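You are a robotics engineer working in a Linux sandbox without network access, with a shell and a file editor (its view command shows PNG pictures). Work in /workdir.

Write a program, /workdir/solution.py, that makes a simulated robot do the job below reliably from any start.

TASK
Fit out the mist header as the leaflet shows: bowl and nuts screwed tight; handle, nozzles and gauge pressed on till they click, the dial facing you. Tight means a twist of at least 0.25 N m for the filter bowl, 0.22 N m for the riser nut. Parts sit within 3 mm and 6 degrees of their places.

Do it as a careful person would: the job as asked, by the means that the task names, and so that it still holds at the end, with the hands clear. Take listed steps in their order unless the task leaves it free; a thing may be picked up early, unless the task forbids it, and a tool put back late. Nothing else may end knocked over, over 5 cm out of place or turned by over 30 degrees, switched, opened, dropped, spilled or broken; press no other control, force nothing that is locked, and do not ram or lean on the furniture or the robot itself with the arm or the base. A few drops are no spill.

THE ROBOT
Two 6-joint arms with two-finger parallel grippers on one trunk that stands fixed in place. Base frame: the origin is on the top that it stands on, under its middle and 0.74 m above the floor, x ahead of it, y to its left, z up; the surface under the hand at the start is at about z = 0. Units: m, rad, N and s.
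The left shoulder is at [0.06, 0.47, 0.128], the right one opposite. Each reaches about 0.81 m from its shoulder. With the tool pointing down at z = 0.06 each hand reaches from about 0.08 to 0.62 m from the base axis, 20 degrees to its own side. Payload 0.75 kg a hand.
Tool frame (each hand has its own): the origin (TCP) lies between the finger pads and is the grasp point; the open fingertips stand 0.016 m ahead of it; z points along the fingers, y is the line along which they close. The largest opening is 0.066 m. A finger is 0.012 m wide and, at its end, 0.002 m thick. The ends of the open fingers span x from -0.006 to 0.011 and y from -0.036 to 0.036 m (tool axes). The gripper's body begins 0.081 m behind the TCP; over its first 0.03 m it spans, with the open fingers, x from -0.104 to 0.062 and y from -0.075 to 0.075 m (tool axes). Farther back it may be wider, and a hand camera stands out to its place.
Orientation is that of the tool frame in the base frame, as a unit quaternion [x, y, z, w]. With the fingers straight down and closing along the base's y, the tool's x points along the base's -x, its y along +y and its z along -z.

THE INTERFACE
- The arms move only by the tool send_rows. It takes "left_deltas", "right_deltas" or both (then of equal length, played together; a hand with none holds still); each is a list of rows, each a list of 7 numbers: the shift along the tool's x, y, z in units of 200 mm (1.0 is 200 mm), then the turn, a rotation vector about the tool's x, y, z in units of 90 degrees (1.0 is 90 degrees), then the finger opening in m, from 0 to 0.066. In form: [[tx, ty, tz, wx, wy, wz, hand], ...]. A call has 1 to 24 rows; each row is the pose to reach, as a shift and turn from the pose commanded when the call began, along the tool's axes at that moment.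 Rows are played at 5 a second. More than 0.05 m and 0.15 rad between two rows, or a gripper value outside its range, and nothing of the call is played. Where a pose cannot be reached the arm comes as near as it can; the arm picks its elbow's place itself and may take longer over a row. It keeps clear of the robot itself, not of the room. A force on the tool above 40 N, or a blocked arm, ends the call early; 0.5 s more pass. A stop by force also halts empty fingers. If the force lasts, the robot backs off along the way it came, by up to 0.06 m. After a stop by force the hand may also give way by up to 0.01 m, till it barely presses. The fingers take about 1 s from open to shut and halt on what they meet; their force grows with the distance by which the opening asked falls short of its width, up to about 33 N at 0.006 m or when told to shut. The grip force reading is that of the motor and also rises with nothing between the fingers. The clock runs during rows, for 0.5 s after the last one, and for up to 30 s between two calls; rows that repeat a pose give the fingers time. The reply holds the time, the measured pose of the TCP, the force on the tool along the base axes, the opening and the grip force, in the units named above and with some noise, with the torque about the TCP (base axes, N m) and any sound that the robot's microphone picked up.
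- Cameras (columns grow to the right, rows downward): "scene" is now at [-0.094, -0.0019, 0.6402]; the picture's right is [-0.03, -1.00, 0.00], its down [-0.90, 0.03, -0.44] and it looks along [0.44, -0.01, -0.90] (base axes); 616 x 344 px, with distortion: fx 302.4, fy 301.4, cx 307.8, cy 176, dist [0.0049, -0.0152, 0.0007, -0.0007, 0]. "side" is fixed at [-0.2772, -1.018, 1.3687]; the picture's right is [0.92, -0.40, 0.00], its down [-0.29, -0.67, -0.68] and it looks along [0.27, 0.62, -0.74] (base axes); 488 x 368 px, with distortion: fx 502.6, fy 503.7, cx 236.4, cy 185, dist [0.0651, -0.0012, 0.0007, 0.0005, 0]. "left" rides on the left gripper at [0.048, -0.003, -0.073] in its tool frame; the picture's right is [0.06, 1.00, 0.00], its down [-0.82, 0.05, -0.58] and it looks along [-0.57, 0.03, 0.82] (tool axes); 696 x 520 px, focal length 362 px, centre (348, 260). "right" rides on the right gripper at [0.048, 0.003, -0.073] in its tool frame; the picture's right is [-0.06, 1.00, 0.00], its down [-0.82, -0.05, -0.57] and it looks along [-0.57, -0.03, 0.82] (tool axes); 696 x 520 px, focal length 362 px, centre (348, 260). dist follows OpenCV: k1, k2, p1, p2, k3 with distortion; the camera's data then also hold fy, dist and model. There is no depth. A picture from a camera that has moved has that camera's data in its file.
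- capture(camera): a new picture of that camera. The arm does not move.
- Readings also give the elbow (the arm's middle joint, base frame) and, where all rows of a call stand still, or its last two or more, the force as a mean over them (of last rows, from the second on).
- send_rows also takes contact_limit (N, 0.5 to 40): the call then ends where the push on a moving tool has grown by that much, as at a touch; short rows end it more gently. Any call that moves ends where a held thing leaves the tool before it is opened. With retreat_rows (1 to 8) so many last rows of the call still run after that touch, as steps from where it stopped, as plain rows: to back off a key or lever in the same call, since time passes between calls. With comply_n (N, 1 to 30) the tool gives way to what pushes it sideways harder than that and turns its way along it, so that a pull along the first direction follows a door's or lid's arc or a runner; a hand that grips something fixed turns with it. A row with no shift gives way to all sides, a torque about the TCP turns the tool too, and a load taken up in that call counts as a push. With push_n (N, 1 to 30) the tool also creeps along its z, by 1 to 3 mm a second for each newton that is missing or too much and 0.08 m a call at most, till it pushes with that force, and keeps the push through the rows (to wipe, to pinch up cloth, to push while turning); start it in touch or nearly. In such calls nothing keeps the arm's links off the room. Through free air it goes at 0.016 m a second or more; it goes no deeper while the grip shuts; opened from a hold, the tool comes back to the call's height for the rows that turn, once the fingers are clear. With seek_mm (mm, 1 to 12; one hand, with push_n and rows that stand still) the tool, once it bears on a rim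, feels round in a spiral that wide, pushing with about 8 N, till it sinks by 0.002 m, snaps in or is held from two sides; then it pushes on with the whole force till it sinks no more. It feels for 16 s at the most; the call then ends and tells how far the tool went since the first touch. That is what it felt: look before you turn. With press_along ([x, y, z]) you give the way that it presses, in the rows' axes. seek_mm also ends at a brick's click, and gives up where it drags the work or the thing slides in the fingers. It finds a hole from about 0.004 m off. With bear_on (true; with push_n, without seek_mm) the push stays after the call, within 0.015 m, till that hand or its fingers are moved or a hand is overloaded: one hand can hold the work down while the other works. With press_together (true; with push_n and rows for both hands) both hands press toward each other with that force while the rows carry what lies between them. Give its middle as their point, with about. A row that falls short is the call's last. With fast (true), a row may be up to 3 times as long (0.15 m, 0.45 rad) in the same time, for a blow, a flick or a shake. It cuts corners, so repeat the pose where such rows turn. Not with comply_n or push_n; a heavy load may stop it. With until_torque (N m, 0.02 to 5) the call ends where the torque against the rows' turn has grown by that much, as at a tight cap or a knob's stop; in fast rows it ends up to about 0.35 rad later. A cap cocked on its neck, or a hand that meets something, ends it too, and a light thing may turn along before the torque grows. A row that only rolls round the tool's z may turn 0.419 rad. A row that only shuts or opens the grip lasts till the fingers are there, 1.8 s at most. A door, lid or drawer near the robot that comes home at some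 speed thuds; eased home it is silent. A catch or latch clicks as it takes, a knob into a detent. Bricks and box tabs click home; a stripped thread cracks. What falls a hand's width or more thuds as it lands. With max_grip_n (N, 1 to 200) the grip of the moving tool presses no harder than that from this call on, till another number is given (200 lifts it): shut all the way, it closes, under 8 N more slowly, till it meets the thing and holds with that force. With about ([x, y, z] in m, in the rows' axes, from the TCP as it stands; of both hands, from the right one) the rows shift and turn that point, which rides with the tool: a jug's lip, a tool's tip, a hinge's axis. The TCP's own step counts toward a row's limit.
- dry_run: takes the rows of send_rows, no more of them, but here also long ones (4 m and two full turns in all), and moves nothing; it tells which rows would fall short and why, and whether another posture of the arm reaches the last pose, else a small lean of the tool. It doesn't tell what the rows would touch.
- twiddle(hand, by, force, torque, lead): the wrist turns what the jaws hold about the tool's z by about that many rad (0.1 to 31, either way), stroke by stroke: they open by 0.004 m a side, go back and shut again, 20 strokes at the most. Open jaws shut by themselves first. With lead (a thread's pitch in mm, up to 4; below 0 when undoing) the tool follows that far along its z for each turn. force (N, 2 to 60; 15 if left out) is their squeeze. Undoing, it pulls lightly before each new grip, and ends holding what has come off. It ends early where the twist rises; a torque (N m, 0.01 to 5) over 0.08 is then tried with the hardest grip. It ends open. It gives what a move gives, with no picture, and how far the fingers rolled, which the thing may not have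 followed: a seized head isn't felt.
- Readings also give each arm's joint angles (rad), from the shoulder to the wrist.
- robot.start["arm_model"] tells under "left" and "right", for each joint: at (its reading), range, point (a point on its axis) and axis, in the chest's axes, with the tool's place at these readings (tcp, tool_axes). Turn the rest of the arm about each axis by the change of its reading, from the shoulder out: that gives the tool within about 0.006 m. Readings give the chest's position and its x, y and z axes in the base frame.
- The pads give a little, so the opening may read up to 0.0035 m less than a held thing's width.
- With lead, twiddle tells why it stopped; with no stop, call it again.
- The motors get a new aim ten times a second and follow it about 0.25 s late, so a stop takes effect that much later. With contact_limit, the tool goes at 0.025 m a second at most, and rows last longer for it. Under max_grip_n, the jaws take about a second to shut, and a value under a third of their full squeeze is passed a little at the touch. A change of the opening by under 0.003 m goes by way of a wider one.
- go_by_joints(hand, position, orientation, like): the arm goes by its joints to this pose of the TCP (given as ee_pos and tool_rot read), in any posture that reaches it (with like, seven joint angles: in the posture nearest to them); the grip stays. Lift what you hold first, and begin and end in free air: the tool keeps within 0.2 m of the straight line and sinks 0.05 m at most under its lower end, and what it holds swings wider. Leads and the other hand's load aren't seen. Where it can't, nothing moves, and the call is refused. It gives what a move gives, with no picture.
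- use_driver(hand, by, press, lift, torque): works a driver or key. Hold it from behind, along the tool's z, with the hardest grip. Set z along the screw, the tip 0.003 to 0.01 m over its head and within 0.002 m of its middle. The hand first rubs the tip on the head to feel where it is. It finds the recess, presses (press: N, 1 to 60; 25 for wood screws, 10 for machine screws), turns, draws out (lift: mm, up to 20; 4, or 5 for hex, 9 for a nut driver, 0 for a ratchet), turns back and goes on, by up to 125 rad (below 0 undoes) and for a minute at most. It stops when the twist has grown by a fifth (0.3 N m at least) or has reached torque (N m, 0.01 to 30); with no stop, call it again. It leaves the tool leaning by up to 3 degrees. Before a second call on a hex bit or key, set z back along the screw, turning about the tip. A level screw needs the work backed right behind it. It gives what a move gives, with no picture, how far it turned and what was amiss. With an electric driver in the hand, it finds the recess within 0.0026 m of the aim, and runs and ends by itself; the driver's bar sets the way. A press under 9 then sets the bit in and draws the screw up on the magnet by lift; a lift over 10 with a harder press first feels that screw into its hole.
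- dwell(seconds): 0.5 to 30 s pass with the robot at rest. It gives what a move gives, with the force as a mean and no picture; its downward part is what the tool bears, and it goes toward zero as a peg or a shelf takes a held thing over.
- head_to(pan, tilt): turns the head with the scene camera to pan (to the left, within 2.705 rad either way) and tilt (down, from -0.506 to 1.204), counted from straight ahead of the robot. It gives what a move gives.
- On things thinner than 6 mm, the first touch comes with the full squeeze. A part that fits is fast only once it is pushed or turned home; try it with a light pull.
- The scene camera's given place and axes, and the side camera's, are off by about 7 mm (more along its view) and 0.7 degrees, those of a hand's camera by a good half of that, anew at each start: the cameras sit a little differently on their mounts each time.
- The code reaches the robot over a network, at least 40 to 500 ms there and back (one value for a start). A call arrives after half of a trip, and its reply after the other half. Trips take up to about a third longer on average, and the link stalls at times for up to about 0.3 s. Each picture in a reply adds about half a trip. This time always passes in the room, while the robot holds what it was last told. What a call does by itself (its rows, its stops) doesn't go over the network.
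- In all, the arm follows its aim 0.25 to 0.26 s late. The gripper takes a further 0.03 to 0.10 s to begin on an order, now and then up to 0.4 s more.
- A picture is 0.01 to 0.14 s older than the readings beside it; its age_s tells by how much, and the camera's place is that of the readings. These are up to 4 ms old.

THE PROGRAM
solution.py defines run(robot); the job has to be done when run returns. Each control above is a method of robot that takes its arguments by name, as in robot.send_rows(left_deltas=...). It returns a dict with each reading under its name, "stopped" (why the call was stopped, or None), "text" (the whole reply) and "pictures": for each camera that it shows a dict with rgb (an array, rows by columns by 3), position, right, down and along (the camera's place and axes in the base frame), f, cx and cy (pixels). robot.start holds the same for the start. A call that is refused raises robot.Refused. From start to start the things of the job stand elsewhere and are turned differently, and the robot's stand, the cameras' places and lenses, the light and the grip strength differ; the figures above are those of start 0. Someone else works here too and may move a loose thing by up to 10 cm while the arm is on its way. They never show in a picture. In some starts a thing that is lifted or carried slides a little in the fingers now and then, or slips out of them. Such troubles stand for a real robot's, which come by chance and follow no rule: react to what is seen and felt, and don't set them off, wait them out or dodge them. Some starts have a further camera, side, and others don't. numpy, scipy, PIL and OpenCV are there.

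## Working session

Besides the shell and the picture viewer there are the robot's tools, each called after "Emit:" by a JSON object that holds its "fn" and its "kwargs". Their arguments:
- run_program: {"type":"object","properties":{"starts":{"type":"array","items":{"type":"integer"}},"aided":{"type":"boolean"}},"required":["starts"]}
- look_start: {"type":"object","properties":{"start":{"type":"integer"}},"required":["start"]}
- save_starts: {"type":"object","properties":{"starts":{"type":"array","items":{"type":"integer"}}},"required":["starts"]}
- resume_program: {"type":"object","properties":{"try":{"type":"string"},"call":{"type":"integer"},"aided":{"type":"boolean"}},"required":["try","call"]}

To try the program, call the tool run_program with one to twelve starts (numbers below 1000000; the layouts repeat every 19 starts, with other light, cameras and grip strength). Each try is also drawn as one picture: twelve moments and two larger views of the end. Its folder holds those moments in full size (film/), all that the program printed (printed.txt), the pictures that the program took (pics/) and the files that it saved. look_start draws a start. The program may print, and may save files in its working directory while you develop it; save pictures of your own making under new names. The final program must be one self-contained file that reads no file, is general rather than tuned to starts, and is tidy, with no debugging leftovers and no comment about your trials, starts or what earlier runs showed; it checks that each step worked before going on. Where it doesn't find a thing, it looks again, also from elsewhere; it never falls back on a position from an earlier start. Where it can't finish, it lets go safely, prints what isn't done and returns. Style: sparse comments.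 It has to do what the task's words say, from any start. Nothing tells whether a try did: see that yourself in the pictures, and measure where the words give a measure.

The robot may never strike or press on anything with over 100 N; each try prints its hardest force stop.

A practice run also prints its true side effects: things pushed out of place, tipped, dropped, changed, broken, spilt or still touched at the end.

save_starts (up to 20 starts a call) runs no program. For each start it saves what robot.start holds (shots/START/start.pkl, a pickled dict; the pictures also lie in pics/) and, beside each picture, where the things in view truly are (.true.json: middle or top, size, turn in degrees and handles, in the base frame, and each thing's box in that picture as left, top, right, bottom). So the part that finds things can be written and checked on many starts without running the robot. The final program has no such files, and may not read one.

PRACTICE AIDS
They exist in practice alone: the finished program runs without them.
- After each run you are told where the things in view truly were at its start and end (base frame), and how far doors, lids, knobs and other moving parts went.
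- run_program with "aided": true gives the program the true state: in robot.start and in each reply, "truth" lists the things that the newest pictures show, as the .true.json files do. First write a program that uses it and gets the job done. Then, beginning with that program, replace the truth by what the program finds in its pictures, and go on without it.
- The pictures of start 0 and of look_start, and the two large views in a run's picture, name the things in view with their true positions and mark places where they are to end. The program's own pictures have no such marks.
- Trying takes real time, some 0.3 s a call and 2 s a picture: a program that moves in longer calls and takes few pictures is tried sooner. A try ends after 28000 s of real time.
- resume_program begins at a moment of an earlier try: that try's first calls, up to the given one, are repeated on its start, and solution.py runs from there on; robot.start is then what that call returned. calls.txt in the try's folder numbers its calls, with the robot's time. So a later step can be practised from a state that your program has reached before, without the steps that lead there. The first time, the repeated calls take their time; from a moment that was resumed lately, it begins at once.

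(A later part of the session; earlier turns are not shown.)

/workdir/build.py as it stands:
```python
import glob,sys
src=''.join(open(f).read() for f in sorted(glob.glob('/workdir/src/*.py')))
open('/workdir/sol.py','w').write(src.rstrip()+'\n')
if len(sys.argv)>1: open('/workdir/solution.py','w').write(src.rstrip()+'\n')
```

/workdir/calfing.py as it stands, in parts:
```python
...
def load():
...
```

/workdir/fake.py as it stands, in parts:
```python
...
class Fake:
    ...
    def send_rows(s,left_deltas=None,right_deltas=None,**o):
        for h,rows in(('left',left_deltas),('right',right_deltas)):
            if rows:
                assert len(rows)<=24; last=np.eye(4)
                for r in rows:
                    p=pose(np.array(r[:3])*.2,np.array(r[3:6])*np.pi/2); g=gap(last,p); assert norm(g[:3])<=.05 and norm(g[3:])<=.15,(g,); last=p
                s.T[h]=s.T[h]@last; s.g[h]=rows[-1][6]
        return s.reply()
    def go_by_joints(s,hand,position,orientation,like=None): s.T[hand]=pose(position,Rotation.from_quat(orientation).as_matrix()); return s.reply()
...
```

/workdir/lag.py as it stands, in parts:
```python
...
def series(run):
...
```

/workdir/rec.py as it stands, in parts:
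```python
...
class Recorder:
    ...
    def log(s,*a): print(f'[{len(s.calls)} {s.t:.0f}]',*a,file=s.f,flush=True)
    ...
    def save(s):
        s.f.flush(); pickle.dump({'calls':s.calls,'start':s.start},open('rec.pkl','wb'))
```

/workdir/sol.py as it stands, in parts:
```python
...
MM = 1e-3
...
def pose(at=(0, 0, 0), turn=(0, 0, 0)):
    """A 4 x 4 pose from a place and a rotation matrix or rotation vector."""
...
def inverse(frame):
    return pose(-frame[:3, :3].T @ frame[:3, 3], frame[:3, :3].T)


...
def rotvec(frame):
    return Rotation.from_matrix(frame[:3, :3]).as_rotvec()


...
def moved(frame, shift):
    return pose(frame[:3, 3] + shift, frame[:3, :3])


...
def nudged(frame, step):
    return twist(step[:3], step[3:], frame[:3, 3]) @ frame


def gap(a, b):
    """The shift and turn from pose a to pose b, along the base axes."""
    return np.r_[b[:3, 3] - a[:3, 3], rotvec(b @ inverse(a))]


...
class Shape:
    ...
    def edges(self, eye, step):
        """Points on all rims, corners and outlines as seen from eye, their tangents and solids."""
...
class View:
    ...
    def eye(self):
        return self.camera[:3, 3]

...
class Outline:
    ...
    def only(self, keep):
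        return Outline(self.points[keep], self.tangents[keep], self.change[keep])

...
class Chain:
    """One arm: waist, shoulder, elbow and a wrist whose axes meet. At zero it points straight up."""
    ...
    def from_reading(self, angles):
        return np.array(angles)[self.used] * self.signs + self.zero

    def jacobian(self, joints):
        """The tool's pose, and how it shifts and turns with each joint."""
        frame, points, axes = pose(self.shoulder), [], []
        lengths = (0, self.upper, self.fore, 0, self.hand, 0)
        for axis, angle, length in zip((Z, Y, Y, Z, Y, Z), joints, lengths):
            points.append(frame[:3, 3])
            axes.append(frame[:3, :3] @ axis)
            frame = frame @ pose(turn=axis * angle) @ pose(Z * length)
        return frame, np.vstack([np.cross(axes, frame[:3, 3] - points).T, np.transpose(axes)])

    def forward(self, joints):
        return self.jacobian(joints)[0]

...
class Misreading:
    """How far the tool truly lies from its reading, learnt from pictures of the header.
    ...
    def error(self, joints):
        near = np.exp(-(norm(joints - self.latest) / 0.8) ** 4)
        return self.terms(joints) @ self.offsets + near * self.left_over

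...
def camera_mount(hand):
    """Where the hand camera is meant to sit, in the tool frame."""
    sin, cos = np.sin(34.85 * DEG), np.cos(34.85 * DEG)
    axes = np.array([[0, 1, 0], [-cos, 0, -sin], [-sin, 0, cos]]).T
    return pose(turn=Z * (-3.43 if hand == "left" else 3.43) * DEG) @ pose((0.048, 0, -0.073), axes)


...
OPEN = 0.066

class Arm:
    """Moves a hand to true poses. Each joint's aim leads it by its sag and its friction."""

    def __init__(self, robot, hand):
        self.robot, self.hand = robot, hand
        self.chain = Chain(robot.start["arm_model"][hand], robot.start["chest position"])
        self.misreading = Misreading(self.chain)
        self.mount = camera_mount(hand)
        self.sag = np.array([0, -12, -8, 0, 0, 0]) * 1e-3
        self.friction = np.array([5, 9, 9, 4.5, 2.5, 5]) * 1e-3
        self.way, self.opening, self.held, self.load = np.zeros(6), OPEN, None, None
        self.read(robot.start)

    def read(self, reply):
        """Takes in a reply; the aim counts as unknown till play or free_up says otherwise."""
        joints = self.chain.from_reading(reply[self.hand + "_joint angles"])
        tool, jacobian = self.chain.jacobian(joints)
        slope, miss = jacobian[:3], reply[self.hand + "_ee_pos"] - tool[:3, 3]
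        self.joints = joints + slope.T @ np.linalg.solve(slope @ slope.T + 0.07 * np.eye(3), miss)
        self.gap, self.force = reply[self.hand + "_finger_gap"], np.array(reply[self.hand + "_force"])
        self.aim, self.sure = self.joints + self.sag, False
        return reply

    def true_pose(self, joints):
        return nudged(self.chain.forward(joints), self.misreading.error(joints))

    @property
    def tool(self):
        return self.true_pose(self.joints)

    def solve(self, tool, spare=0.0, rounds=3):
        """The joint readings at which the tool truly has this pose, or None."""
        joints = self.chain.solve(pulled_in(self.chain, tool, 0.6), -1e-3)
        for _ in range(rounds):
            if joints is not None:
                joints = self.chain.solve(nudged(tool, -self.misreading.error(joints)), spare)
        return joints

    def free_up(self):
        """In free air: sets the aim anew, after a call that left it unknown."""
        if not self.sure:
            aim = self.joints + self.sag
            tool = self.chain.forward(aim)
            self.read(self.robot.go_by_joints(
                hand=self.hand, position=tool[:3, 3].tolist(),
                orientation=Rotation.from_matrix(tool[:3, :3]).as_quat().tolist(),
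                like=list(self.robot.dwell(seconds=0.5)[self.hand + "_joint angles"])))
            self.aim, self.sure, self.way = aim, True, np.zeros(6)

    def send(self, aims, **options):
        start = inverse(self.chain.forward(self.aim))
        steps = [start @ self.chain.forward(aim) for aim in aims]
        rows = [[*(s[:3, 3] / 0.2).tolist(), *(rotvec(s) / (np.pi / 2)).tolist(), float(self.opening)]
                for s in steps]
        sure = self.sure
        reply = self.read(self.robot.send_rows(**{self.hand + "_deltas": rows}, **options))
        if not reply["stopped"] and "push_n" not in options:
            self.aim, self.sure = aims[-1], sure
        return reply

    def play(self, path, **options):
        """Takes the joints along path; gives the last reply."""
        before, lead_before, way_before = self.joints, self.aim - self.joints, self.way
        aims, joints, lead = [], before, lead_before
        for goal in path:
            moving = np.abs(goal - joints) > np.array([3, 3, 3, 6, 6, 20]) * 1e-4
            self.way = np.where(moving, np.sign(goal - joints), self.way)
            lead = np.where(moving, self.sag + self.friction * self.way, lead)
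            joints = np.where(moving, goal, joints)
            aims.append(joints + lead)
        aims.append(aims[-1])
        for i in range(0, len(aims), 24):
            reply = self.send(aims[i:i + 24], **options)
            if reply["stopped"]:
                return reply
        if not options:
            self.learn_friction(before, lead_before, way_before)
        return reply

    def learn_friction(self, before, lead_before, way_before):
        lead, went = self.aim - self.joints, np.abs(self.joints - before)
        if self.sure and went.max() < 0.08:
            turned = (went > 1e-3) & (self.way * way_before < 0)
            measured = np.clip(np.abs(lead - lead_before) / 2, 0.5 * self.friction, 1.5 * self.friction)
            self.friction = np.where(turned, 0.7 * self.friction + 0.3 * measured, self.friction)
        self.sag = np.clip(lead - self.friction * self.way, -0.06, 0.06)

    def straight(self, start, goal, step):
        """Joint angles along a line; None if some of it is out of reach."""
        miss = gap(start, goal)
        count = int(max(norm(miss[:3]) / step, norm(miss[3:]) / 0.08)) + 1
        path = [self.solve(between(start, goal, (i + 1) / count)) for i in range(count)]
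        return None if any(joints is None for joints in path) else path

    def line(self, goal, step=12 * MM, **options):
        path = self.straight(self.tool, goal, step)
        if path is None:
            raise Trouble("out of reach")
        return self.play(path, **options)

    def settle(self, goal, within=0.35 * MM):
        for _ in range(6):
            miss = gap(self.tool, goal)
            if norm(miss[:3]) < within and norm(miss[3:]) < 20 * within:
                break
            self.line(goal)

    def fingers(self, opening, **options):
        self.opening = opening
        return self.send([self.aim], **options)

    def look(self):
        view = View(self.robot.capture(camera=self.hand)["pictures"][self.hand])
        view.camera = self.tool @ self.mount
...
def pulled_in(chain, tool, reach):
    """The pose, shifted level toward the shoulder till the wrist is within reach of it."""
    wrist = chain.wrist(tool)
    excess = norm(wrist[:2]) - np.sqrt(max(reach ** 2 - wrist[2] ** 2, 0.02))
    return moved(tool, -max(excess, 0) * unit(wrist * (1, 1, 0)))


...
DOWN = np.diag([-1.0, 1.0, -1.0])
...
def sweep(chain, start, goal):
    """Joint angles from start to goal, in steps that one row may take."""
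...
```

View /workdir/view/a.png

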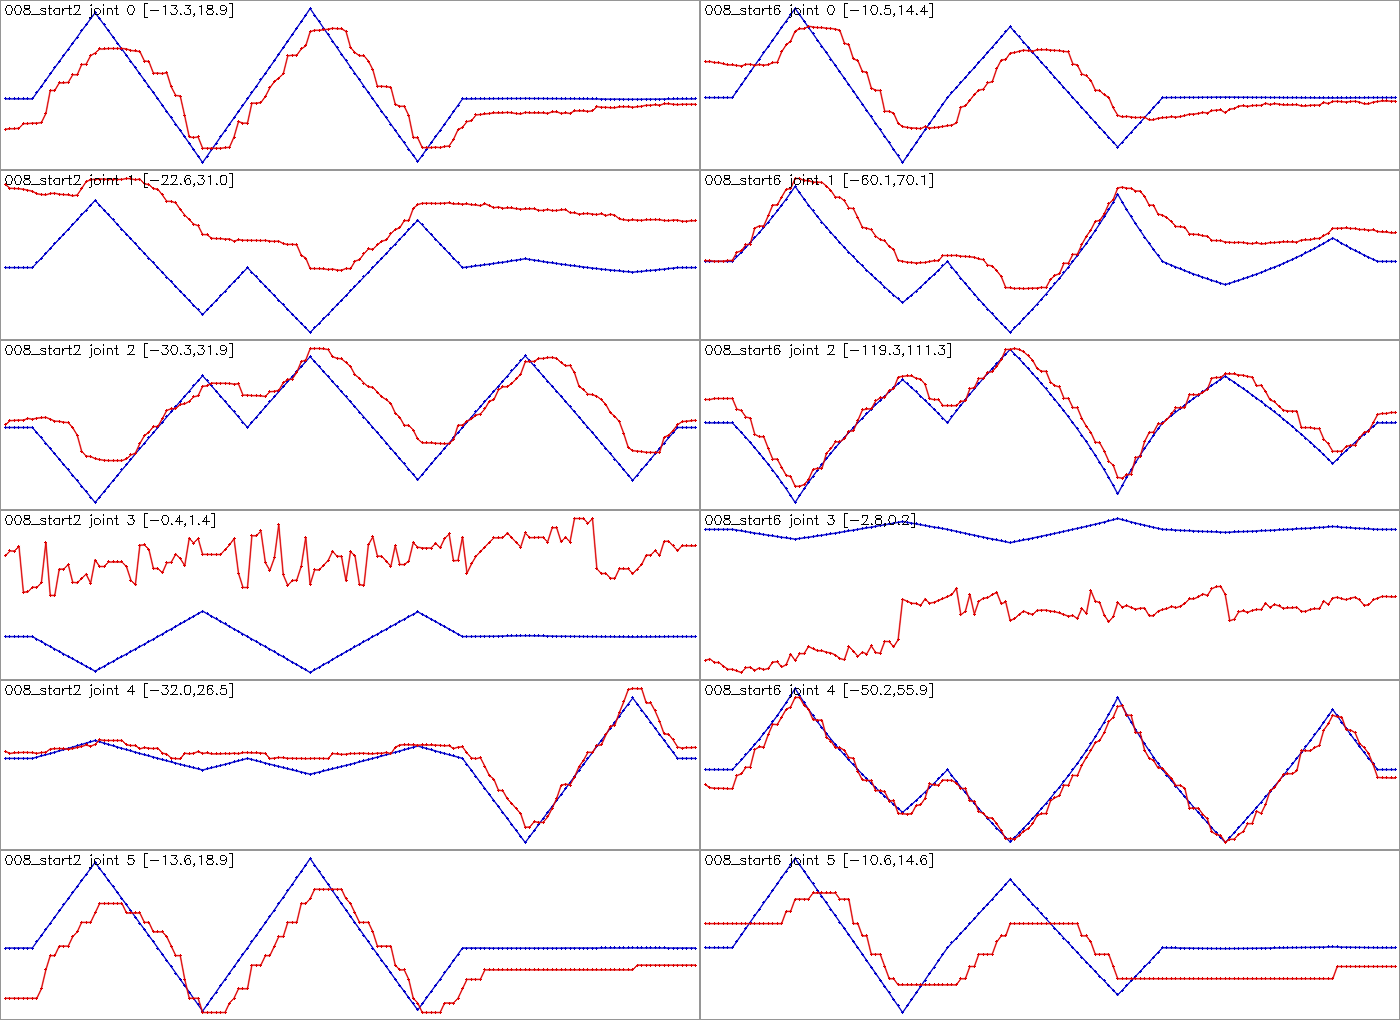

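```bash
cd /workdir && cat > lag4.py <<'E'
from lag import *
for run,lo,hi in (('008_start2',5,46),('008_start6',5,46),('008_start2',102,125)):
    S=[s for s in series(run) if s['h']=='left'][1:]; d=pickle.load(open(f'/workdir/runs/{run}/rec.pkl','rb'))
    for p,s in list(zip(S,S[1:]))[lo:hi]:
        r=d['calls'][s['i']-1][2]; r0=d['calls'][p['i']-1][2]
        print(s['i'],'dq',(s['q']-p['q'])*1e3,'lag',(s['aims'][-1]-s['q'])*1e3,'dee',(np.array(r['left_ee_pos'])-r0['left_ee_pos'])*1e3,'F',s['f'])
    print()
E
python3 lag4.py
```

```text
9 dq [ 0.1 -0.4 -0.3  0.1 -0.   0. ] lag [  5.  -26.6  -3.3  -0.6  -2.2  10.6] dee [0.1 0.  0.3] F [ 3.1 -4.1  0.5]
10 dq [ 0.  -0.9  0.5 -0.  -0.3  0. ] lag [  6.4 -24.1  -5.9  -0.6  -1.4  11.9] dee [0. 0. 0.] F [ 2.6 -2.3  1. ]
11 dq [ 0.1 -0.3  0.2  0.1  0.3  2. ] lag [  7.6 -22.1  -8.2  -0.7  -1.2  11.2] dee [-0.1  0.2  0.1] F [ 0.8 -0.9  0. ]
12 dq [ 1.9 -0.1  0.2  0.5  0.2  4. ] lag [  6.9 -20.4 -10.5  -1.2  -0.9   8.5] dee [0.6 0.8 0. ] F [-0.9  0.1 -1.9]
13 dq [ 4.8  0.5 -0.7 -0.6  1.2  3. ] lag [  3.4 -19.2 -11.9  -0.6  -1.7   6.8] dee [1.2 0.9 0. ] F [-2.3  2.  -1.4]
14 dq [-0.   0.1 -0.8 -0.   0.1  0. ] lag [  4.7 -17.6 -13.2  -0.6  -1.3   8.1] dee [ 0.1 -0.1  0.2] F [-1.5  1.  -1.9]
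15 dq [ 1.6 -0.3 -0.1  0.3  0.1  2. ] lag [  4.4 -15.6 -15.3  -1.   -0.9   7.4] dee [0.5 0.6 0.2] F [-3.2  1.8 -2.1]
16 dq [-0.  -0.2 -0.3 -0.  -0.1  0. ] lag [  5.7 -13.8 -17.1  -1.   -0.3   8.7] dee [ 0.1 -0.1  0.2] F [-2.8  1.5 -1.8]
17 dq [ 0.1 -0.1 -0.2  0.1 -0.1  0. ] lag [  6.9 -12.  -19.1  -1.1   0.3  10. ] dee [0.1 0.  0.1] F [-1.9  1.3 -1.4]
18 dq [ 1.6 -0.3 -2.1 -0.2  0.1  2. ] lag [  6.6 -10.  -19.2  -0.9   0.6   9.3] dee [0.6 0.1 0.8] F [-3.4  1.5 -1.9]
19 dq [-0.   0.3 -3.  -0.   0.5  1. ] lag [  7.9  -8.6 -18.3  -0.9   0.6   9.6] dee [ 0.3 -0.3  0.7] F [-3.2  2.4 -2.2]
20 dq [ 2.1  2.2 -6.4  0.1  0.3  2. ] lag [  7.   -9.2 -14.1  -1.    0.8   8.8] dee [ 1.6 -0.4  1. ] F [-3.9  2.9 -2.4]
21 dq [ 0.1  2.4 -2.   0.1  0.6  0. ] lag [  8.2  -9.9 -14.3  -1.1   0.7  10.1] dee [ 0.5 -0.4 -0.2] F [-4.2  3.3 -1.9]
22 dq [ 1.8  0.7 -0.2 -0.1 -0.5  0. ] lag [  7.7  -8.9 -16.3  -1.    1.7  11.4] dee [ 0.7  0.2 -0.3] F [-2.7  2.5 -2.5]
23 dq [ 0.5  0.2 -0.8  0.3  0.7  2. ] lag [  8.4  -7.4 -17.7  -1.3   1.5  10.7] dee [0.1 0.4 0.1] F [-3.3  2.1 -1.5]
24 dq [ 0.9  0.1 -0.4 -0.1  1.7  2. ] lag [  6.3  -9.1 -15.1  -1.2  -0.7   7.4] dee [0.1 0.3 0.1] F [-2.8  2.1 -2. ]
25 dq [-0.  -0.  -0.2 -0.  -0.2  0. ] lag [  5.  -10.8 -12.7  -1.2  -1.1   6.1] dee [ 0.1 -0.1  0.1] F [-2.9  1.5 -1.4]
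26 dq [ 0.1 -0.1 -0.2  0.1 -0.1  0. ] lag [  3.7 -12.4 -10.3  -1.2  -1.5   4.8] dee [0.1 0.  0.1] F [-0.7  0.7 -0.8]
27 dq [0. 0. 0. 0. 0. 0.] lag [  2.4 -14.1  -8.1  -1.2  -2.    3.6] dee [0. 0. 0.] F [ 1.4 -0.4 -0.1]
28 dq [0. 0. 0. 0. 0. 0.] lag [  1.1 -15.8  -5.9  -1.1  -2.5   2.3] dee [0. 0. 0.] F [ 0.9 -0.2  0.4]
29 dq [0. 0. 0. 0. 0. 0.] lag [ -0.2 -17.4  -3.8  -1.1  -3.    1. ] dee [0. 0. 0.] F [0.9 0.1 0.4]
30 dq [-0.1  0.3  0.7 -0.1 -1.6 -2. ] lag [ -1.3 -19.4  -2.3  -1.   -1.8   1.7] dee [ 0.  -0.1 -0.4] F [ 1.9 -2.4  1.5]
31 dq [-0.3 -0.1  1.6 -0.2 -0.3  0. ] lag [ -2.3 -21.   -1.7  -0.8  -2.    0.4] dee [-0.3  0.  -0.4] F [ 2.1 -1.9  2.2]
32 dq [-0.1 -0.4  0.7 -0.1  0.   0. ] lag [ -3.5 -22.3  -0.3  -0.8  -2.6  -0.9] dee [-0.2  0.1  0. ] F [ 4.1 -3.1  1.5]
33 dq [-0.1  0.3  3.9  0.5 -1.3  0. ] lag [ -4.7 -24.2  -2.   -1.2  -1.8  -2.2] dee [-0.2  0.5 -1.3] F [ 4.4 -3.3  1.6]
34 dq [-2.  -1.7  3.1  0.   0.5 -2. ] lag [ -4.  -24.2  -3.   -1.2  -2.7  -1.5] dee [-1.3  0.2 -0.2] F [ 3.7 -3.8  0.8]
35 dq [-0.1 -0.2  1.5 -0.1 -0.2  0. ] lag [ -5.2 -25.7  -2.4  -1.1  -2.9  -2.8] dee [-0.2  0.1 -0.3] F [ 4.4 -4.3  0.7]
36 dq [-2.4 -1.4  2.2 -0.2 -0.2 -2. ] lag [ -4.1 -25.9  -2.4  -0.8  -3.2  -2.1] dee [-1.1 -0.4 -0.2] F [ 3.7 -3.2  1.6]
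37 dq [ 0.  -0.2  0.1  0.   0.2  0. ] lag [ -5.4 -27.3  -0.4  -0.8  -3.9  -3.4] dee [-0.1  0.1  0.1] F [ 3.4 -2.6  0.1]
38 dq [-0.1 -2.   3.2 -0.1 -1.9  0. ] lag [ -6.6 -27.   -1.4  -0.7  -2.4  -4.7] dee [-0.4  0.3 -0.2] F [ 4.3 -3.5  0.9]
39 dq [ 0.2 -2.2  3.3  0.1 -0.4 -1. ] lag [ -8.1 -26.4  -2.7  -0.8  -2.5  -5. ] dee [-0.4  0.6 -0.1] F [ 5.  -2.6  1.5]
40 dq [-3.  -0.   0.6  0.  -1.5 -2. ] lag [ -6.5 -28.   -1.2  -0.8  -1.5  -4.4] dee [-0.8 -0.8 -0.2] F [ 3.6 -3.   2. ]
41 dq [-1.8 -0.5  0.1  0.1 -0.2 -2. ] lag [ -6.  -29.1   0.8  -0.9  -1.7  -3.7] dee [-0.4 -0.5  0.1] F [ 3.4 -3.5  0.1]
42 dq [-0.1 -2.2  1.7 -0.1 -0.1  0. ] lag [ -7.2 -28.5   1.2  -0.8  -2.1  -5. ] dee [-0.4  0.3  0.4] F [ 4.1 -3.4  1.2]
43 dq [-4.2 -2.   0.2 -0.1  2.1 -5. ] lag [ -4.4 -28.2   3.1  -0.7  -4.6  -1.3] dee [-1.6 -0.7  0.7] F [ 4.1 -4.   0.7]
44 dq [-4.4 -1.5  1.   0.3 -0.2 -4. ] lag [ -1.3 -28.3   4.1  -1.   -4.8   1.3] dee [-1.2 -0.9  0.2] F [ 4.2 -4.5  1.7]
45 dq [-0.1 -1.7  1.8 -0.1  0.2  0. ] lag [ -2.5 -28.3   4.4  -0.9  -5.5  -0. ] dee [-0.5  0.4  0.2] F [ 5.3 -3.9  1.1]
46 dq [ 0.1 -0.5  0.5  0.1  0.6  0. ] lag [ -4.  -29.4   6.   -0.9  -6.6  -1.4] dee [-0.3  0.4  0.1] F [ 3.9 -3.4  1. ]
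47 dq [-2.4 -3.1  3.8 -0.2 -0.7 -3. ] lag [ -3.  -27.9   4.3  -0.7  -6.3   0.3] dee [-1.2 -0.2 -0.1] F [ 4.9 -3.3  1.5]
48 dq [-0.  -0.1  0.2 -0.   0.2  0. ] lag [ -1.6 -26.2   2.   -0.7  -6.1   1.6] dee [-0.1  0.1  0. ] F [ 4.4 -3.3  1.8]
49 dq [-0.  -1.2  1.1 -0.  -0.4  0. ] lag [ -0.3 -23.4  -1.2  -0.7  -5.3   3. ] dee [-0.1  0.1  0. ] F [ 1.8 -2.3  0.4]

9 dq [ 0.   0.1  0.1 -0.  -0.   0. ] lag [ -5.3  -0.8 -36.5   2.7  13.1  -3.9] dee [ 0.   0.  -0.1] F [-0.8  1.8  0.5]
10 dq [ -0.1   6.9 -16.   -0.    9.1   0. ] lag [ -4.1  -3.8 -27.6   2.8   7.4  -2.9] dee [ 0.3 -0.5  1. ] F [-6.6  8.7 -3.2]
11 dq [-0.1  1.2 -2.3 -0.   1.1  0. ] lag [ -3.   -1.1 -32.6   2.8   9.6  -1.8] dee [ 0.  -0.1  0.1] F [-6.9  9.6 -4.1]
12 dq [ 0.3  5.1 -9.6  0.1  4.5  0. ] lag [ -2.2  -2.3 -30.5   2.7   8.6  -0.8] dee [ 0.4 -0.2  0. ] F [-6.5  8.2 -4.6]
13 dq [ 0.   0.7 -1.5  0.   0.2  0. ] lag [ -1.2   1.2 -36.6   2.6  12.    0.2] dee [ 0.1 -0.1  0. ] F [-6.9  8.5 -3.4]
14 dq [ -0.2  13.4 -24.3  -0.1  12.    0. ] lag [ -0.   -8.  -20.2   2.7   3.6   1.3] dee [ 0.7 -1.1 -0.1] F [-7.   8.4 -3.6]
15 dq [ 0.1  1.8 -3.7  0.   1.9  0. ] lag [  0.9  -5.5 -24.5   2.6   5.4   2.3] dee [ 0.2 -0.1  0. ] F [-6.7  8.8 -4.2]
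16 dq [-0.1  0.  -0.1 -0.  -0.1  0. ] lag [  2.   -1.2 -32.7   2.6   9.4   3.4] dee [ 0.  -0.1  0. ] F [-6.   8.2 -3.8]
17 dq [  0.1   8.8 -17.3   0.    8.7   0. ] lag [  3.   -5.5 -23.8   2.6   4.7   4.4] dee [ 0.6 -0.7  0.3] F [-7.3  9.3 -3.6]
18 dq [  0.4   8.9 -16.    0.1   7.    0. ] lag [  3.6  -9.8 -16.5   2.5   1.7   5.4] dee [ 0.8 -0.6 -0.2] F [-6.9  9.2 -4. ]
19 dq [ 0.   0.1 -0.1  0.  -0.2  0. ] lag [  4.6  -5.1 -25.4   2.5   6.2   6.5] dee [ 0.1 -0.1  0. ] F [-7.4  7.8 -3.8]
20 dq [  1.7   6.7 -12.1  -0.1   5.1   0. ] lag [  3.9  -6.8 -22.7   2.5   5.5   7.5] dee [ 1.1  0.  -0.1] F [-7.1  7.9 -3.5]
21 dq [  1.1   6.5 -12.    0.    5.4   2. ] lag [  3.8  -8.2 -20.3   2.5   4.6   6.6] dee [0.8 0.  0. ] F [-7.7  8.7 -3.9]
22 dq [ 0.6  0.7 -1.9  0.2  1.6  0. ] lag [  4.3  -3.6 -28.4   2.3   7.8   7.6] dee [0.4 0.2 0.1] F [-7.4  8.3 -2.8]
23 dq [  1.6   8.5 -14.5  -0.1   6.6   2. ] lag [  3.6  -6.7 -24.4   2.4   6.2   6.6] dee [ 1.2 -0.2 -0.4] F [-7.3  8.8 -3.6]
24 dq [ 0.4 -0.1 -0.   0.1  0.1  0. ] lag [  2.2 -12.  -13.9   2.3   1.1   5.6] dee [0.2 0.2 0.1] F [-3.9  2.8 -1.4]
25 dq [ 0.  -1.6  2.5  0.  -5.6  0. ] lag [  1.2 -15.7  -6.3   2.3   2.    4.6] dee [ 0.4 -0.5  0.1] F [ 2.5 -4.4  2.3]
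26 dq [ 0.4 -0.   7.4  0.1 -2.4  0. ] lag [ -0.2 -20.7  -4.    2.1  -0.1   3.5] dee [-0.1  0.6 -2.1] F [ 4.9 -5.   2.6]
27 dq [-0.1 -1.3 15.1 -0.  -7.3  1. ] lag [ -1.1 -24.4  -9.8   2.2   2.8   1.5] dee [-0.2  0.1 -3.7] F [ 6.4 -7.3  2.6]
28 dq [-0.1 -0.   1.8 -0.  -0.3  0. ] lag [ -2.  -29.1  -2.6   2.2  -1.1   0.4] dee [-0.1  0.  -0.5] F [ 2.1 -3.6  1. ]
29 dq [-0.  -0.1 -0.1  0.   0.   0. ] lag [ -3.  -33.6   6.2   2.3  -5.2  -0.6] dee [0.  0.  0.1] F [ 1.8 -2.7  0. ]
30 dq [ -0.1  -3.3  23.   -0.  -11.9   0. ] lag [ -4.  -34.9  -8.3   2.3   2.6  -1.6] dee [-0.4  0.4 -4.8] F [ 4.5 -5.   0.1]
31 dq [-0.  -3.8  6.7 -0.  -2.6  0. ] lag [ -5.  -35.5  -6.8   2.3   1.4  -2.7] dee [-0.2  0.2  0.1] F [ 8.9 -8.9  2.6]
32 dq [-0.1 -5.4 10.  -0.  -4.6  0. ] lag [ -5.9 -34.3  -8.8   2.4   2.2  -3.7] dee [-0.5  0.5  0.1] F [  8.8 -11.3   2.6]
33 dq [-0.2 -0.1 -0.1 -0.1 -0.  -1. ] lag [ -6.7 -38.4  -0.9   2.5  -1.4  -3.8] dee [-0.1 -0.1  0.1] F [ 3.7 -4.9  0.1]
34 dq [-2.1 -3.   4.8 -0.  -1.7  0. ] lag [ -5.7 -39.5   2.    2.5  -3.2  -4.8] dee [-1.2 -0.3  0.1] F [ 8.4 -9.9  3.2]
35 dq [-0.3 -6.1 11.3  0.3 -5.1  0. ] lag [ -6.4 -37.4  -1.9   2.3  -1.6  -5.8] dee [-0.4  0.5  0.2] F [  8.2 -10.3   3.5]
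36 dq [-2.3 -0.6  0.4 -0.1 -0.4 -4. ] lag [ -5.2 -40.7   5.    2.4  -4.5  -2.9] dee [-0.9 -0.9  0. ] F [  8.8 -10.4   3.1]
37 dq [-0.3 -7.7 15.6 -0.1 -9.   0. ] lag [ -6.  -36.9  -3.5   2.5   1.2  -3.9] dee [-0.5  0.3 -0.3] F [  8.9 -10.2   3.9]
38 dq [-1.8 -8.1 15.8  0.1 -5.9 -2. ] lag [ -5.3 -32.5 -12.3   2.4   3.9  -3. ] dee [-1.7  0.7 -0.2] F [  9.1 -10.4   2.9]
39 dq [-0.1 -0.6  1.5 -0.  -0.3  0. ] lag [ -6.2 -35.6  -6.9   2.5   1.   -4. ] dee [-0.1  0.   0. ] F [  8.2 -10.2   2.6]
40 dq [-2.6 -1.4  0.2  0.2 -0.2 -3. ] lag [ -4.7 -37.9  -0.3   2.3  -1.9  -2.1] dee [-1.  -0.8  0.6] F [  7.5 -10.8   3.3]
41 dq [-0.4 -5.4 11.9 -0.1 -6.9  0. ] lag [ -5.4 -36.1  -5.6   2.5   2.   -3.2] dee [-0.5  0.2 -0.5] F [  8.2 -10.    2.9]
42 dq [-0.  -3.1  4.6 -0.   0.1  0. ] lag [ -6.4 -36.5  -3.7   2.5  -1.   -4.2] dee [-0.5  0.6  0.2] F [ 7.5 -9.7  2.9]
43 dq [-3.4 -0.9  0.8  0.2 -0.9 -2. ] lag [ -4.1 -39.1   1.9   2.3  -3.   -3.3] dee [-1.1 -1.3  0.4] F [ 7.  -9.1  2.3]
44 dq [-0.  -4.9 10.6 -0.  -6.3 -2. ] lag [ -5.1 -37.6  -2.5   2.3   0.4  -2.3] dee [-0.4  0.5 -0.5] F [ 7.9 -9.5  3.2]
45 dq [-0.3 -2.2  2.1 -0.1  0.3  0. ] lag [ -5.9 -38.7   1.6   2.4  -2.6  -3.4] dee [-0.5  0.3  0.6] F [  8.6 -10.1   2.3]
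46 dq [-1.6 -9.6 17.4  0.1 -8.8 -1. ] lag [ -5.3 -32.5  -9.7   2.3   3.4  -3.4] dee [-1.3  0.4  0. ] F [  8.8 -10.    2.9]
47 dq [-0.6 -0.6  1.4  0.8 -0.3  0. ] lag [ -5.8 -35.1  -5.2   1.5   1.   -4.5] dee [-0.2 -0.1  0. ] F [ 8.2 -9.7  3.1]
48 dq [-0.1 -0.8  0.6 -0.  -0.1  0. ] lag [ -4.6 -31.1 -11.7   1.5   3.8  -3.4] dee [-0.1  0.   0.1] F [ 7.5 -9.2  2. ]
49 dq [-0.1 -0.3 -0.1 -0.   0.1  0. ] lag [ -3.5 -27.5 -17.7   1.6   6.5  -2.4] dee [-0.1  0.   0.2] F [ 4.  -4.  -0.4]

106 dq [ 1.2  0.1  1.6 -0.4 -2.3  2. ] lag [  4.7 -22.   -0.5  -0.7  -4.3   6.6] dee [ 0.3  0.  -0.5] F [ 2.7 -3.1  1.8]
107 dq [ 0.2 -0.3  0.9  0.1 -1.9  0. ] lag [  4.5 -21.5   0.8  -0.9  -4.7   6.6] dee [ 0.2  0.  -0.1] F [ 1.5 -3.   1.1]
108 dq [ 1.2 -0.1  1.6  0.1 -0.3  0. ] lag [  3.4 -21.2   1.3  -0.9  -6.7   6.6] dee [ 0.2  0.5 -0.4] F [ 3.9 -4.1  2. ]
109 dq [ 0.1 -0.3  0.4  0.1  0.4  0. ] lag [  3.3 -20.8   3.   -1.   -9.5   6.6] dee [-0.2  0.3  0. ] F [ 2.8 -3.7  1. ]
110 dq [ 0.1  0.7  2.1  0.1 -3.3  2. ] lag [  3.2 -21.3   3.   -1.1  -8.4   4.6] dee [ 0.3 -0.2 -1. ] F [ 2.9 -2.7  1. ]
111 dq [ 0.1 -0.7  3.1  0.1 -3.5  0. ] lag [  3.1 -20.4   1.9  -1.1  -7.2   4.6] dee [-0.1  0.2 -0.6] F [ 2.9 -3.3  1.4]
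112 dq [ 0.1 -0.7  0.5  0.1 -1.3  0. ] lag [  3.  -19.5   3.4  -1.2  -8.1   4.6] dee [ 0.2 -0.1 -0.1] F [ 1.2 -2.7  1.7]
113 dq [ 0.   0.2  4.   0.  -4.2  0. ] lag [  3.  -19.5   1.5  -1.2  -6.2   4.6] dee [ 0.   0.  -1.3] F [ 2.8 -1.9  1.9]
114 dq [-0.  -0.4  1.2  0.  -0.3  0. ] lag [  3.  -18.8   2.3  -1.2  -8.2   4.6] dee [-0.1  0.1 -0.1] F [ 2.4 -2.7  1.6]
115 dq [ 0.1  0.2  0.   0.1 -3.1  0. ] lag [  2.9 -18.7   4.3  -1.2  -7.4   4.6] dee [ 0.5 -0.4 -0.1] F [ 2.3 -1.9  1.6]
116 dq [-0.1 -0.   1.4 -0.1 -1.7  0. ] lag [  3.  -18.4   5.   -1.2  -8.    4.6] dee [-0.1  0.  -0.4] F [ 2.5 -2.3  1.5]
117 dq [-0.1 -0.3  1.9 -0.1 -1.9  0. ] lag [  3.1 -17.9   5.2  -1.1  -8.3   4.6] dee [-0.1  0.  -0.4] F [ 1.6 -2.8  2.7]
118 dq [-0.1 -0.1  1.9 -0.1 -2.   0. ] lag [  3.2 -17.5   5.3  -1.1  -8.6   4.6] dee [-0.1  0.  -0.5] F [ 2.7 -2.2  1.6]
119 dq [ 0.3  0.1  4.9  0.2 -5.1  0. ] lag [  2.9 -17.3   2.4  -1.2  -5.8   4.6] dee [ 0.1  0.2 -1.5] F [ 2.1 -2.   2.8]
120 dq [-0.1  0.1  0.2 -0.1  0.1  0. ] lag [  3.  -17.7   0.2  -1.2  -3.6   4.6] dee [-0.1  0.  -0.1] F [ 2.  -1.6  1.3]
121 dq [ 0. -0.  0.  0.  2.  0.] lag [  3.  -17.9  -1.8  -1.2  -3.4   4.6] dee [-0.3  0.3  0. ] F [ 1.4 -1.3 -0.8]
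122 dq [-0.  -0.6  1.1  0.  -0.3  0. ] lag [  3.  -17.6  -5.   -1.2  -0.8   4.6] dee [-0.1  0.1  0. ] F [ 0.2 -1.  -0.1]
123 dq [0. 0. 0. 0. 0. 0.] lag [  3.  -17.8  -7.1  -1.2   1.5   4.6] dee [0. 0. 0.] F [ 1.4 -0.3  0.5]
124 dq [-0.1  0.3  0.4 -0.1  2.1  0. ] lag [  3.1 -18.4  -9.5  -1.1   1.7   4.6] dee [-0.4  0.3 -0.3] F [ 0.5 -1.8 -0.1]
125 dq [ 0.3 -0.4  0.   0.2  3.3  0. ] lag [  2.8 -18.2 -11.6  -1.3   0.7   4.6] dee [-0.4  0.7  0.2] F [-0.1  0.4 -0.1]
126 dq [ 0.   0.  -0.3  0.   3.7  0. ] lag [  2.8 -18.5 -13.3  -1.3  -0.7   4.6] dee [-0.4  0.4  0.1] F [ 1.4 -0.6 -0.8]
127 dq [-0.3  0.2 -1.7 -0.2  5.1  0. ] lag [  3.1 -18.9 -13.6  -1.1  -3.5   4.6] dee [-0.6  0.3  0.4] F [-1.7  1.4 -1.7]
128 dq [ 0.1  0.1 -1.3  0.1  0.4  0. ] lag [  3.  -19.2 -14.4  -1.2  -1.7   4.6] dee [0.1 0.  0.3] F [-0.4  0.6 -3.2]
```

```bash
cd /workdir && cat > exp1.py <<'E'
from sol import *
from rec import Recorder
def run(robot):
    R=Recorder(robot); a=Arm(R,'left'); a.free_up()
    g=pose((0.2,0.12,0.22),DOWN); start=moved(g,-.01*X)
    q=Rotation.from_matrix(DOWN).as_quat().tolist()
    for mode in range(7):
        R.go_by_joints(hand='left',position=start[:3,3].tolist(),orientation=q)
        R.go_by_joints(hand='left',position=g[:3,3].tolist(),orientation=q)
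        for i in range(16):
            d=np.array([0.004,0,0]) if mode<6 else np.array([0.012,0,0]); s=DOWN.T@d/0.2
            row=lambda k:[*(s*k).tolist(),0,0,0,0.066]
            if mode==0 or mode==6: R.send_rows(left_deltas=[row(1)])
            if mode==1: R.send_rows(left_deltas=[row(1)]*6)
            if mode==2: R.send_rows(left_deltas=[row(k/8) for k in range(1,9)])
            if mode==3: R.go_by_joints(hand='left',position=(g[:3,3]+d*(i+1)).tolist(),orientation=q)
            if mode==4: R.send_rows(left_deltas=[row(1)],contact_limit=20)
            if mode==5: R.send_rows(left_deltas=[row(.5),row(1)],fast=True)
    R.save()
E
```

```text
(no output)
```

Emit:
{"fn": "run_program", "kwargs": {"starts": [2], "aided": true}}

```text
start 2: the program ran to its end; ended at 169 s after 128 calls; force stops 0; side effects: none; picture: runs/009_start2/film.png
truly, at the start (base frame, m): filter seal middle [0.211, 0.289, 0.021], turned -101.0 degrees; filter screen middle [0.332, 0.108, 0.039], turned -164.0 degrees; riser middle [0.284, -0.149, 0.056], turned -91.0 degrees; riser middle [0.283, -0.194, 0.056], turned -91.0 degrees; riser middle [0.283, -0.239, 0.056], turned -91.0 degrees; valve handle middle [0.307, 0.317, 0.01], turned 109.0 degrees; filter bowl middle [0.172, 0.173, 0.043], turned -28.0 degrees; pressure gauge middle [0.18, -0.088, 0.04], turned 16.0 degrees; riser nut middle [0.555, -0.24, 0.01], turned -138.0 degrees; mist nozzle middle [0.345, -0.449, 0.016], turned -25.0 degrees; riser nut middle [0.16, -0.34, 0.01], turned 70.0 degrees; mist nozzle middle [0.174, -0.254, 0.016], turned -45.0 degrees; riser nut middle [0.399, -0.393, 0.01], turned -30.0 degrees; mist nozzle middle [0.464, -0.246, 0.016], turned -46.0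 degrees; leaflet middle [0.604, 0.085, 0.133], turned -101.0 degrees; fittings block middle [0.283, -0.159, 0.011], turned -91.0 degrees
truly, at the end (base frame, m): filter seal middle [0.211, 0.289, 0.021], turned -101.0 degrees; filter screen middle [0.332, 0.108, 0.039], turned -164.0 degrees; riser middle [0.284, -0.149, 0.056], turned -91.0 degrees; riser middle [0.283, -0.194, 0.056], turned -91.0 degrees; riser middle [0.283, -0.239, 0.056], turned -91.0 degrees; valve handle middle [0.307, 0.317, 0.01], turned 109.0 degrees; filter bowl middle [0.172, 0.173, 0.043], turned -28.0 degrees; pressure gauge middle [0.18, -0.088, 0.04], turned 16.0 degrees; riser nut middle [0.555, -0.24, 0.01], turned -138.0 degrees; mist nozzle middle [0.345, -0.449, 0.016], turned -25.0 degrees; riser nut middle [0.16, -0.34, 0.01], turned 70.0 degrees; mist nozzle middle [0.174, -0.254, 0.016], turned -45.0 degrees; riser nut middle [0.399, -0.393, 0.01], turned -30.0 degrees; mist nozzle middle [0.464, -0.246, 0.016], turned -46.0 degrees; leaflet middle [0.604, 0.085, 0.133], turned -101.0 degrees; seal rest middle [0.211, 0.289, 0.009], turned -101.0 degrees
```

```bash
cd /workdir && cat > lag4.py <<'E'
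from lag import *
S=[s for s in series('009_start2') if s['h']=='left'][1:]
for m in range(7):
    G=S[m*18+2:m*18+18]; L=np.array([s['aims'][-1]-s['q'] for s in G])*1e3
    print(m,'dt %.1f'%((G[-1]['t']-G[0]['t'])/15),'waist',L[:,0],'\n      roll',L[:,5],'\n      elbow',L[:,2])
E
python3 lag4.py
```

```text
0 dt 1.0 waist [4.8 5.3 6.7 3.9 7.9 6.8 7.3 7.7 6.8 4.8 3.9 3.9 4.3 7.5 7.7 7.6] 
      roll [ 1.4  2.1  0.8  0.4  2.9  3.3  2.6  2.9  3.   0.1 -0.9  1.   0.9  2.6  4.3  3.8] 
      elbow [-13.4 -14.8 -14.7 -17.2 -14.9 -14.8 -14.1 -14.6 -17.4 -16.6 -11.3 -16.5 -14.2 -16.7 -17.6 -19.9]
1 dt 2.0 waist [6.3 5.8 7.3 7.  6.8 7.  4.3 5.3 6.9 9.  8.1 7.5 8.3 5.9 6.  6. ] 
      roll [1.4 0.1 0.8 2.4 2.9 1.3 0.6 0.9 3.  4.1 4.1 2.  3.9 0.6 0.3 1.8] 
      elbow [-15.3 -10.   -9.8 -14.8 -20.1 -18.4 -22.1 -20.1 -15.6 -16.9 -16.4 -14.1 -17.3 -11.1 -17.2 -19.4]
2 dt 2.4 waist [7.1 4.1 7.4 5.7 7.7 7.4 5.3 5.4 4.7 7.3 7.3 7.7 7.6 6.1 4.4 6.2] 
      roll [ 2.4 -1.9  0.8  2.4  2.9  1.3  0.6  0.9  0.   2.1  2.1  4.   2.9  0.6  0.3  0.8] 
      elbow [-13.2 -16.8 -16.4 -17.5 -11.5 -13.2 -12.2 -11.1 -13.9 -15.3 -15.3 -15.8 -12.3 -11.  -14.8 -17.2]
3 dt 1.0 waist [6.7 5.6 4.8 3.9 6.1 5.7 5.4 6.4 6.5 5.5 6.1 6.2 4.6 4.6 4.6 7.8] 
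      roll [ 1.4  2.1 -0.2  0.4  2.9  1.3  0.6  0.9  2.   2.1  0.1  2.   0.9  0.6  0.3  3.8] 
      elbow [-15.  -16.1 -16.5 -16.5 -16.9 -17.3 -17.3 -16.4 -15.9 -15.7 -14.4 -14.6 -17.9 -15.9 -17.2 -15.3]
4 dt 1.0 waist [4.8 5.  3.9 3.5 3.1 3.4 4.  4.7 2.9 4.1 3.9 6.2 4.6 4.4 6.  4. ] 
      roll [ 1.4  0.1 -0.2 -1.6 -1.1  0.3  0.6  0.9 -2.   0.1  0.1  2.   0.9  0.6  2.3  0.8] 
      elbow [-18.8 -19.3 -18.  -20.4 -21.9 -16.3 -19.  -20.1 -19.  -15.4 -15.5 -18.  -21.4 -15.9 -17.6 -19.2]
5 dt 1.2 waist [6.4 7.4 7.9 5.6 6.2 5.7 3.6 4.5 5.  3.5 4.4 5.9 7.2 5.4 4.3 6. ] 
      roll [ 1.4  2.1  2.8  2.4  0.9  0.3 -1.4 -0.1  0.  -1.9  0.1  1.   2.9  0.6  0.3  1.8] 
      elbow [-11.6 -10.8 -14.2 -16.6 -16.6 -10.3 -10.  -11.2 -15.7 -16.6 -11.4 -17.9 -14.2 -15.  -13.5 -20. ]
6 dt 1.0 waist [ 4.9  0.4  1.6  2.6  2.7  0.2  1.   2.9 -1.4  1.7  3.1  5.7  5.5  7.   2.4  5.1] 
      roll [0.8 1.3 3.  4.  4.3 1.7 3.4 5.4 0.6 3.1 5.8 7.8 9.2 9.8 5.8 7.2] 
      elbow [-14.7 -20.  -21.4 -19.6 -23.6 -26.3 -24.9 -20.9 -23.6 -18.9 -25.5 -24.9 -20.7 -26.2 -22.3  -9.1]
```

```bash
cd /workdir && python3 - <<'E'
s=open('/workdir/src/i_arm.py').read()
a=s.index('class Arm:'); b=s.index('    def straight(self')
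s=s[:a]+'''class Arm:
    """Moves a hand to true poses.

    A joint stays put while its aim leads it by an amount between two edges, set by its sag
    and friction. So a joint that is to move is led by an edge, one that is to stay by the middle.
    """

    FRICTION = np.array([5.5, 10, 9, 3.5, 3.5, 5]) * 1e-3
    SLACK = np.array([0.5, 0.6, 0.7, 1.5, 1.2, 4]) * 1e-3

    def __init__(self, robot, hand):
        self.robot, self.hand = robot, hand
        self.chain = Chain(robot.start["arm_model"][hand], robot.start["chest position"])
        self.misreading = Misreading(self.chain)
        self.mount = camera_mount(hand)
        self.edges = np.array([0, -15, -8, 0, -2, 0]) * 1e-3 + np.outer((-1, 1), self.FRICTION)
        self.opening, self.held, self.load = OPEN, None, None
        self.read(robot.start)

    def read(self, reply):
        """Takes in a reply; the aim is then only a guess, unless the caller knows it."""
        joints = self.chain.from_reading(reply[self.hand + "_joint angles"])
        tool, jacobian = self.chain.jacobian(joints)
        slope, miss = jacobian[:3], reply[self.hand + "_ee_pos"] - tool[:3, 3]
        self.joints = joints + slope.T @ np.linalg.solve(slope @ slope.T + 0.05 * np.eye(3), miss)
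        self.gap, self.force = reply[self.hand + "_finger_gap"], np.array(reply[self.hand + "_force"])
        self.aim, self.sure = self.joints + self.edges.mean(0), False
        return reply

    def true_pose(self, joints):
        return nudged(self.chain.forward(joints), self.misreading.error(joints))

    @property
    def tool(self):
        return self.true_pose(self.joints)

    def solve(self, tool, spare=0.0, rounds=3):
        """The joint readings at which the tool truly has this pose, or None."""
        joints = self.chain.solve(pulled_in(self.chain, tool, 0.6), -1e-3)
        for _ in range(rounds):
            if joints is not None:
                joints = self.chain.solve(nudged(tool, -self.misreading.error(joints)), spare)
        return joints

    def aim_at(self, aim):
        """Sets the joints' aim outright; for short steps only."""
        tool = self.chain.forward(aim)
        reply = self.read(self.robot.go_by_joints(
            hand=self.hand, position=tool[:3, 3].tolist(),
            orientation=Rotation.from_matrix(tool[:3, :3]).as_quat().tolist(),
            like=self.chain.to_reading(aim)))
        if not reply["stopped"]:
            self.aim, self.sure = aim, True
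        return reply

    def free_up(self):
        if not self.sure:
            self.aim_at(self.aim)

    def send(self, aims, **options):
        start, sure = inverse(self.chain.forward(self.aim)), self.sure
        steps = [start @ self.chain.forward(aim) for aim in aims]
        rows = [[*(s[:3, 3] / 0.2).tolist(), *(rotvec(s) / (np.pi / 2)).tolist(), float(self.opening)]
                for s in steps]
        reply = self.read(self.robot.send_rows(**{self.hand + "_deltas": rows}, **options))
        if not reply["stopped"] and "push_n" not in options:
            self.aim, self.sure = aims[-1], sure
        return reply

    def lead(self, path):
        """The aims for a path of the joints, and each joint's last step."""
        aims, joints = [], self.joints
        for goal in path:
            step = np.where(np.abs(goal - joints) > self.SLACK, goal - joints, 0)
            joints = joints + step
            aims.append(joints + self.edges.mean(0) + np.sign(step) * np.diff(self.edges, axis=0)[0] / 2)
        return aims, step

    def learn_edges(self, before, step):
        lead, way, went = self.aim - self.joints, np.sign(step), self.joints - before
        for j in np.flatnonzero(way):
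            side = int(way[j] > 0)
            change = lead[j] - self.edges[side, j]
            if went[j] * way[j] < 0.5 * abs(step[j]) and change * way[j] < 0:
                continue
            self.edges[side, j] += change
            if np.abs(went).max() > 0.1:
                self.edges[1 - side, j] += change
            width = np.clip(self.edges[1, j] - self.edges[0, j], *(self.FRICTION[j] * np.array([1.2, 3.4])))
            self.edges[1 - side, j] = self.edges[side, j] - way[j] * width

    def play(self, path, learn=True, fine=False, **options):
        """Takes the joints along path; gives the last reply."""
        before, (aims, step) = self.joints, self.lead(path)
        if fine:
            reply = self.aim_at(aims[-1])
        else:
            for i in range(0, len(aims), 24):
                reply = self.send(aims[i:i + 24], **options)
                if reply["stopped"]:
                    break
        if learn and not reply["stopped"]:
            self.learn_edges(before, step)
        return reply

'''+s[b:]
open('/workdir/src/i_arm.py','w').write(s)
s=open('/workdir/src/f_kin.py').read()
s=s.replace('''    def jacobian(self, joints):''','''    def to_reading(self, joints):
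        angles = np.zeros(7)
        angles[self.used] = (joints - self.zero) * self.signs
        return angles.tolist()

    def jacobian(self, joints):''')
open('/workdir/src/f_kin.py','w').write(s)
E
python3 build.py; cat > exp1.py <<'E'
from sol import *
from rec import Recorder
def run(robot):
    R=Recorder(robot); a=Arm(R,'left'); a.free_up(); rng=np.random.default_rng(1)
    fine=R.n in (2,17)
    for p in ((0.33,0.2,0.2),(0.39,0.05,0.19)):
        g=pose(p,DOWN)
        for k in range(6):
            a.play(sweep(a.chain,a.joints,a.chain.solve(moved(g,Z*.012+rng.normal(size=3)*.003*(1,1,0)))))
            e=[]
            for i in range(5):
                a.play([a.chain.solve(g)],fine=fine); e.append(gap(a.tool,g)[:3]/MM)
            for i in range(1,3):
                gg=moved(g,-Z*.004*i); a.play([a.chain.solve(gg)],fine=fine); e.append(gap(a.tool,gg)[:3]/MM)
            R.log(*e,np.diff(a.edges,axis=0)[0]*500)
    R.save()
E
```

```text
(no output)
```

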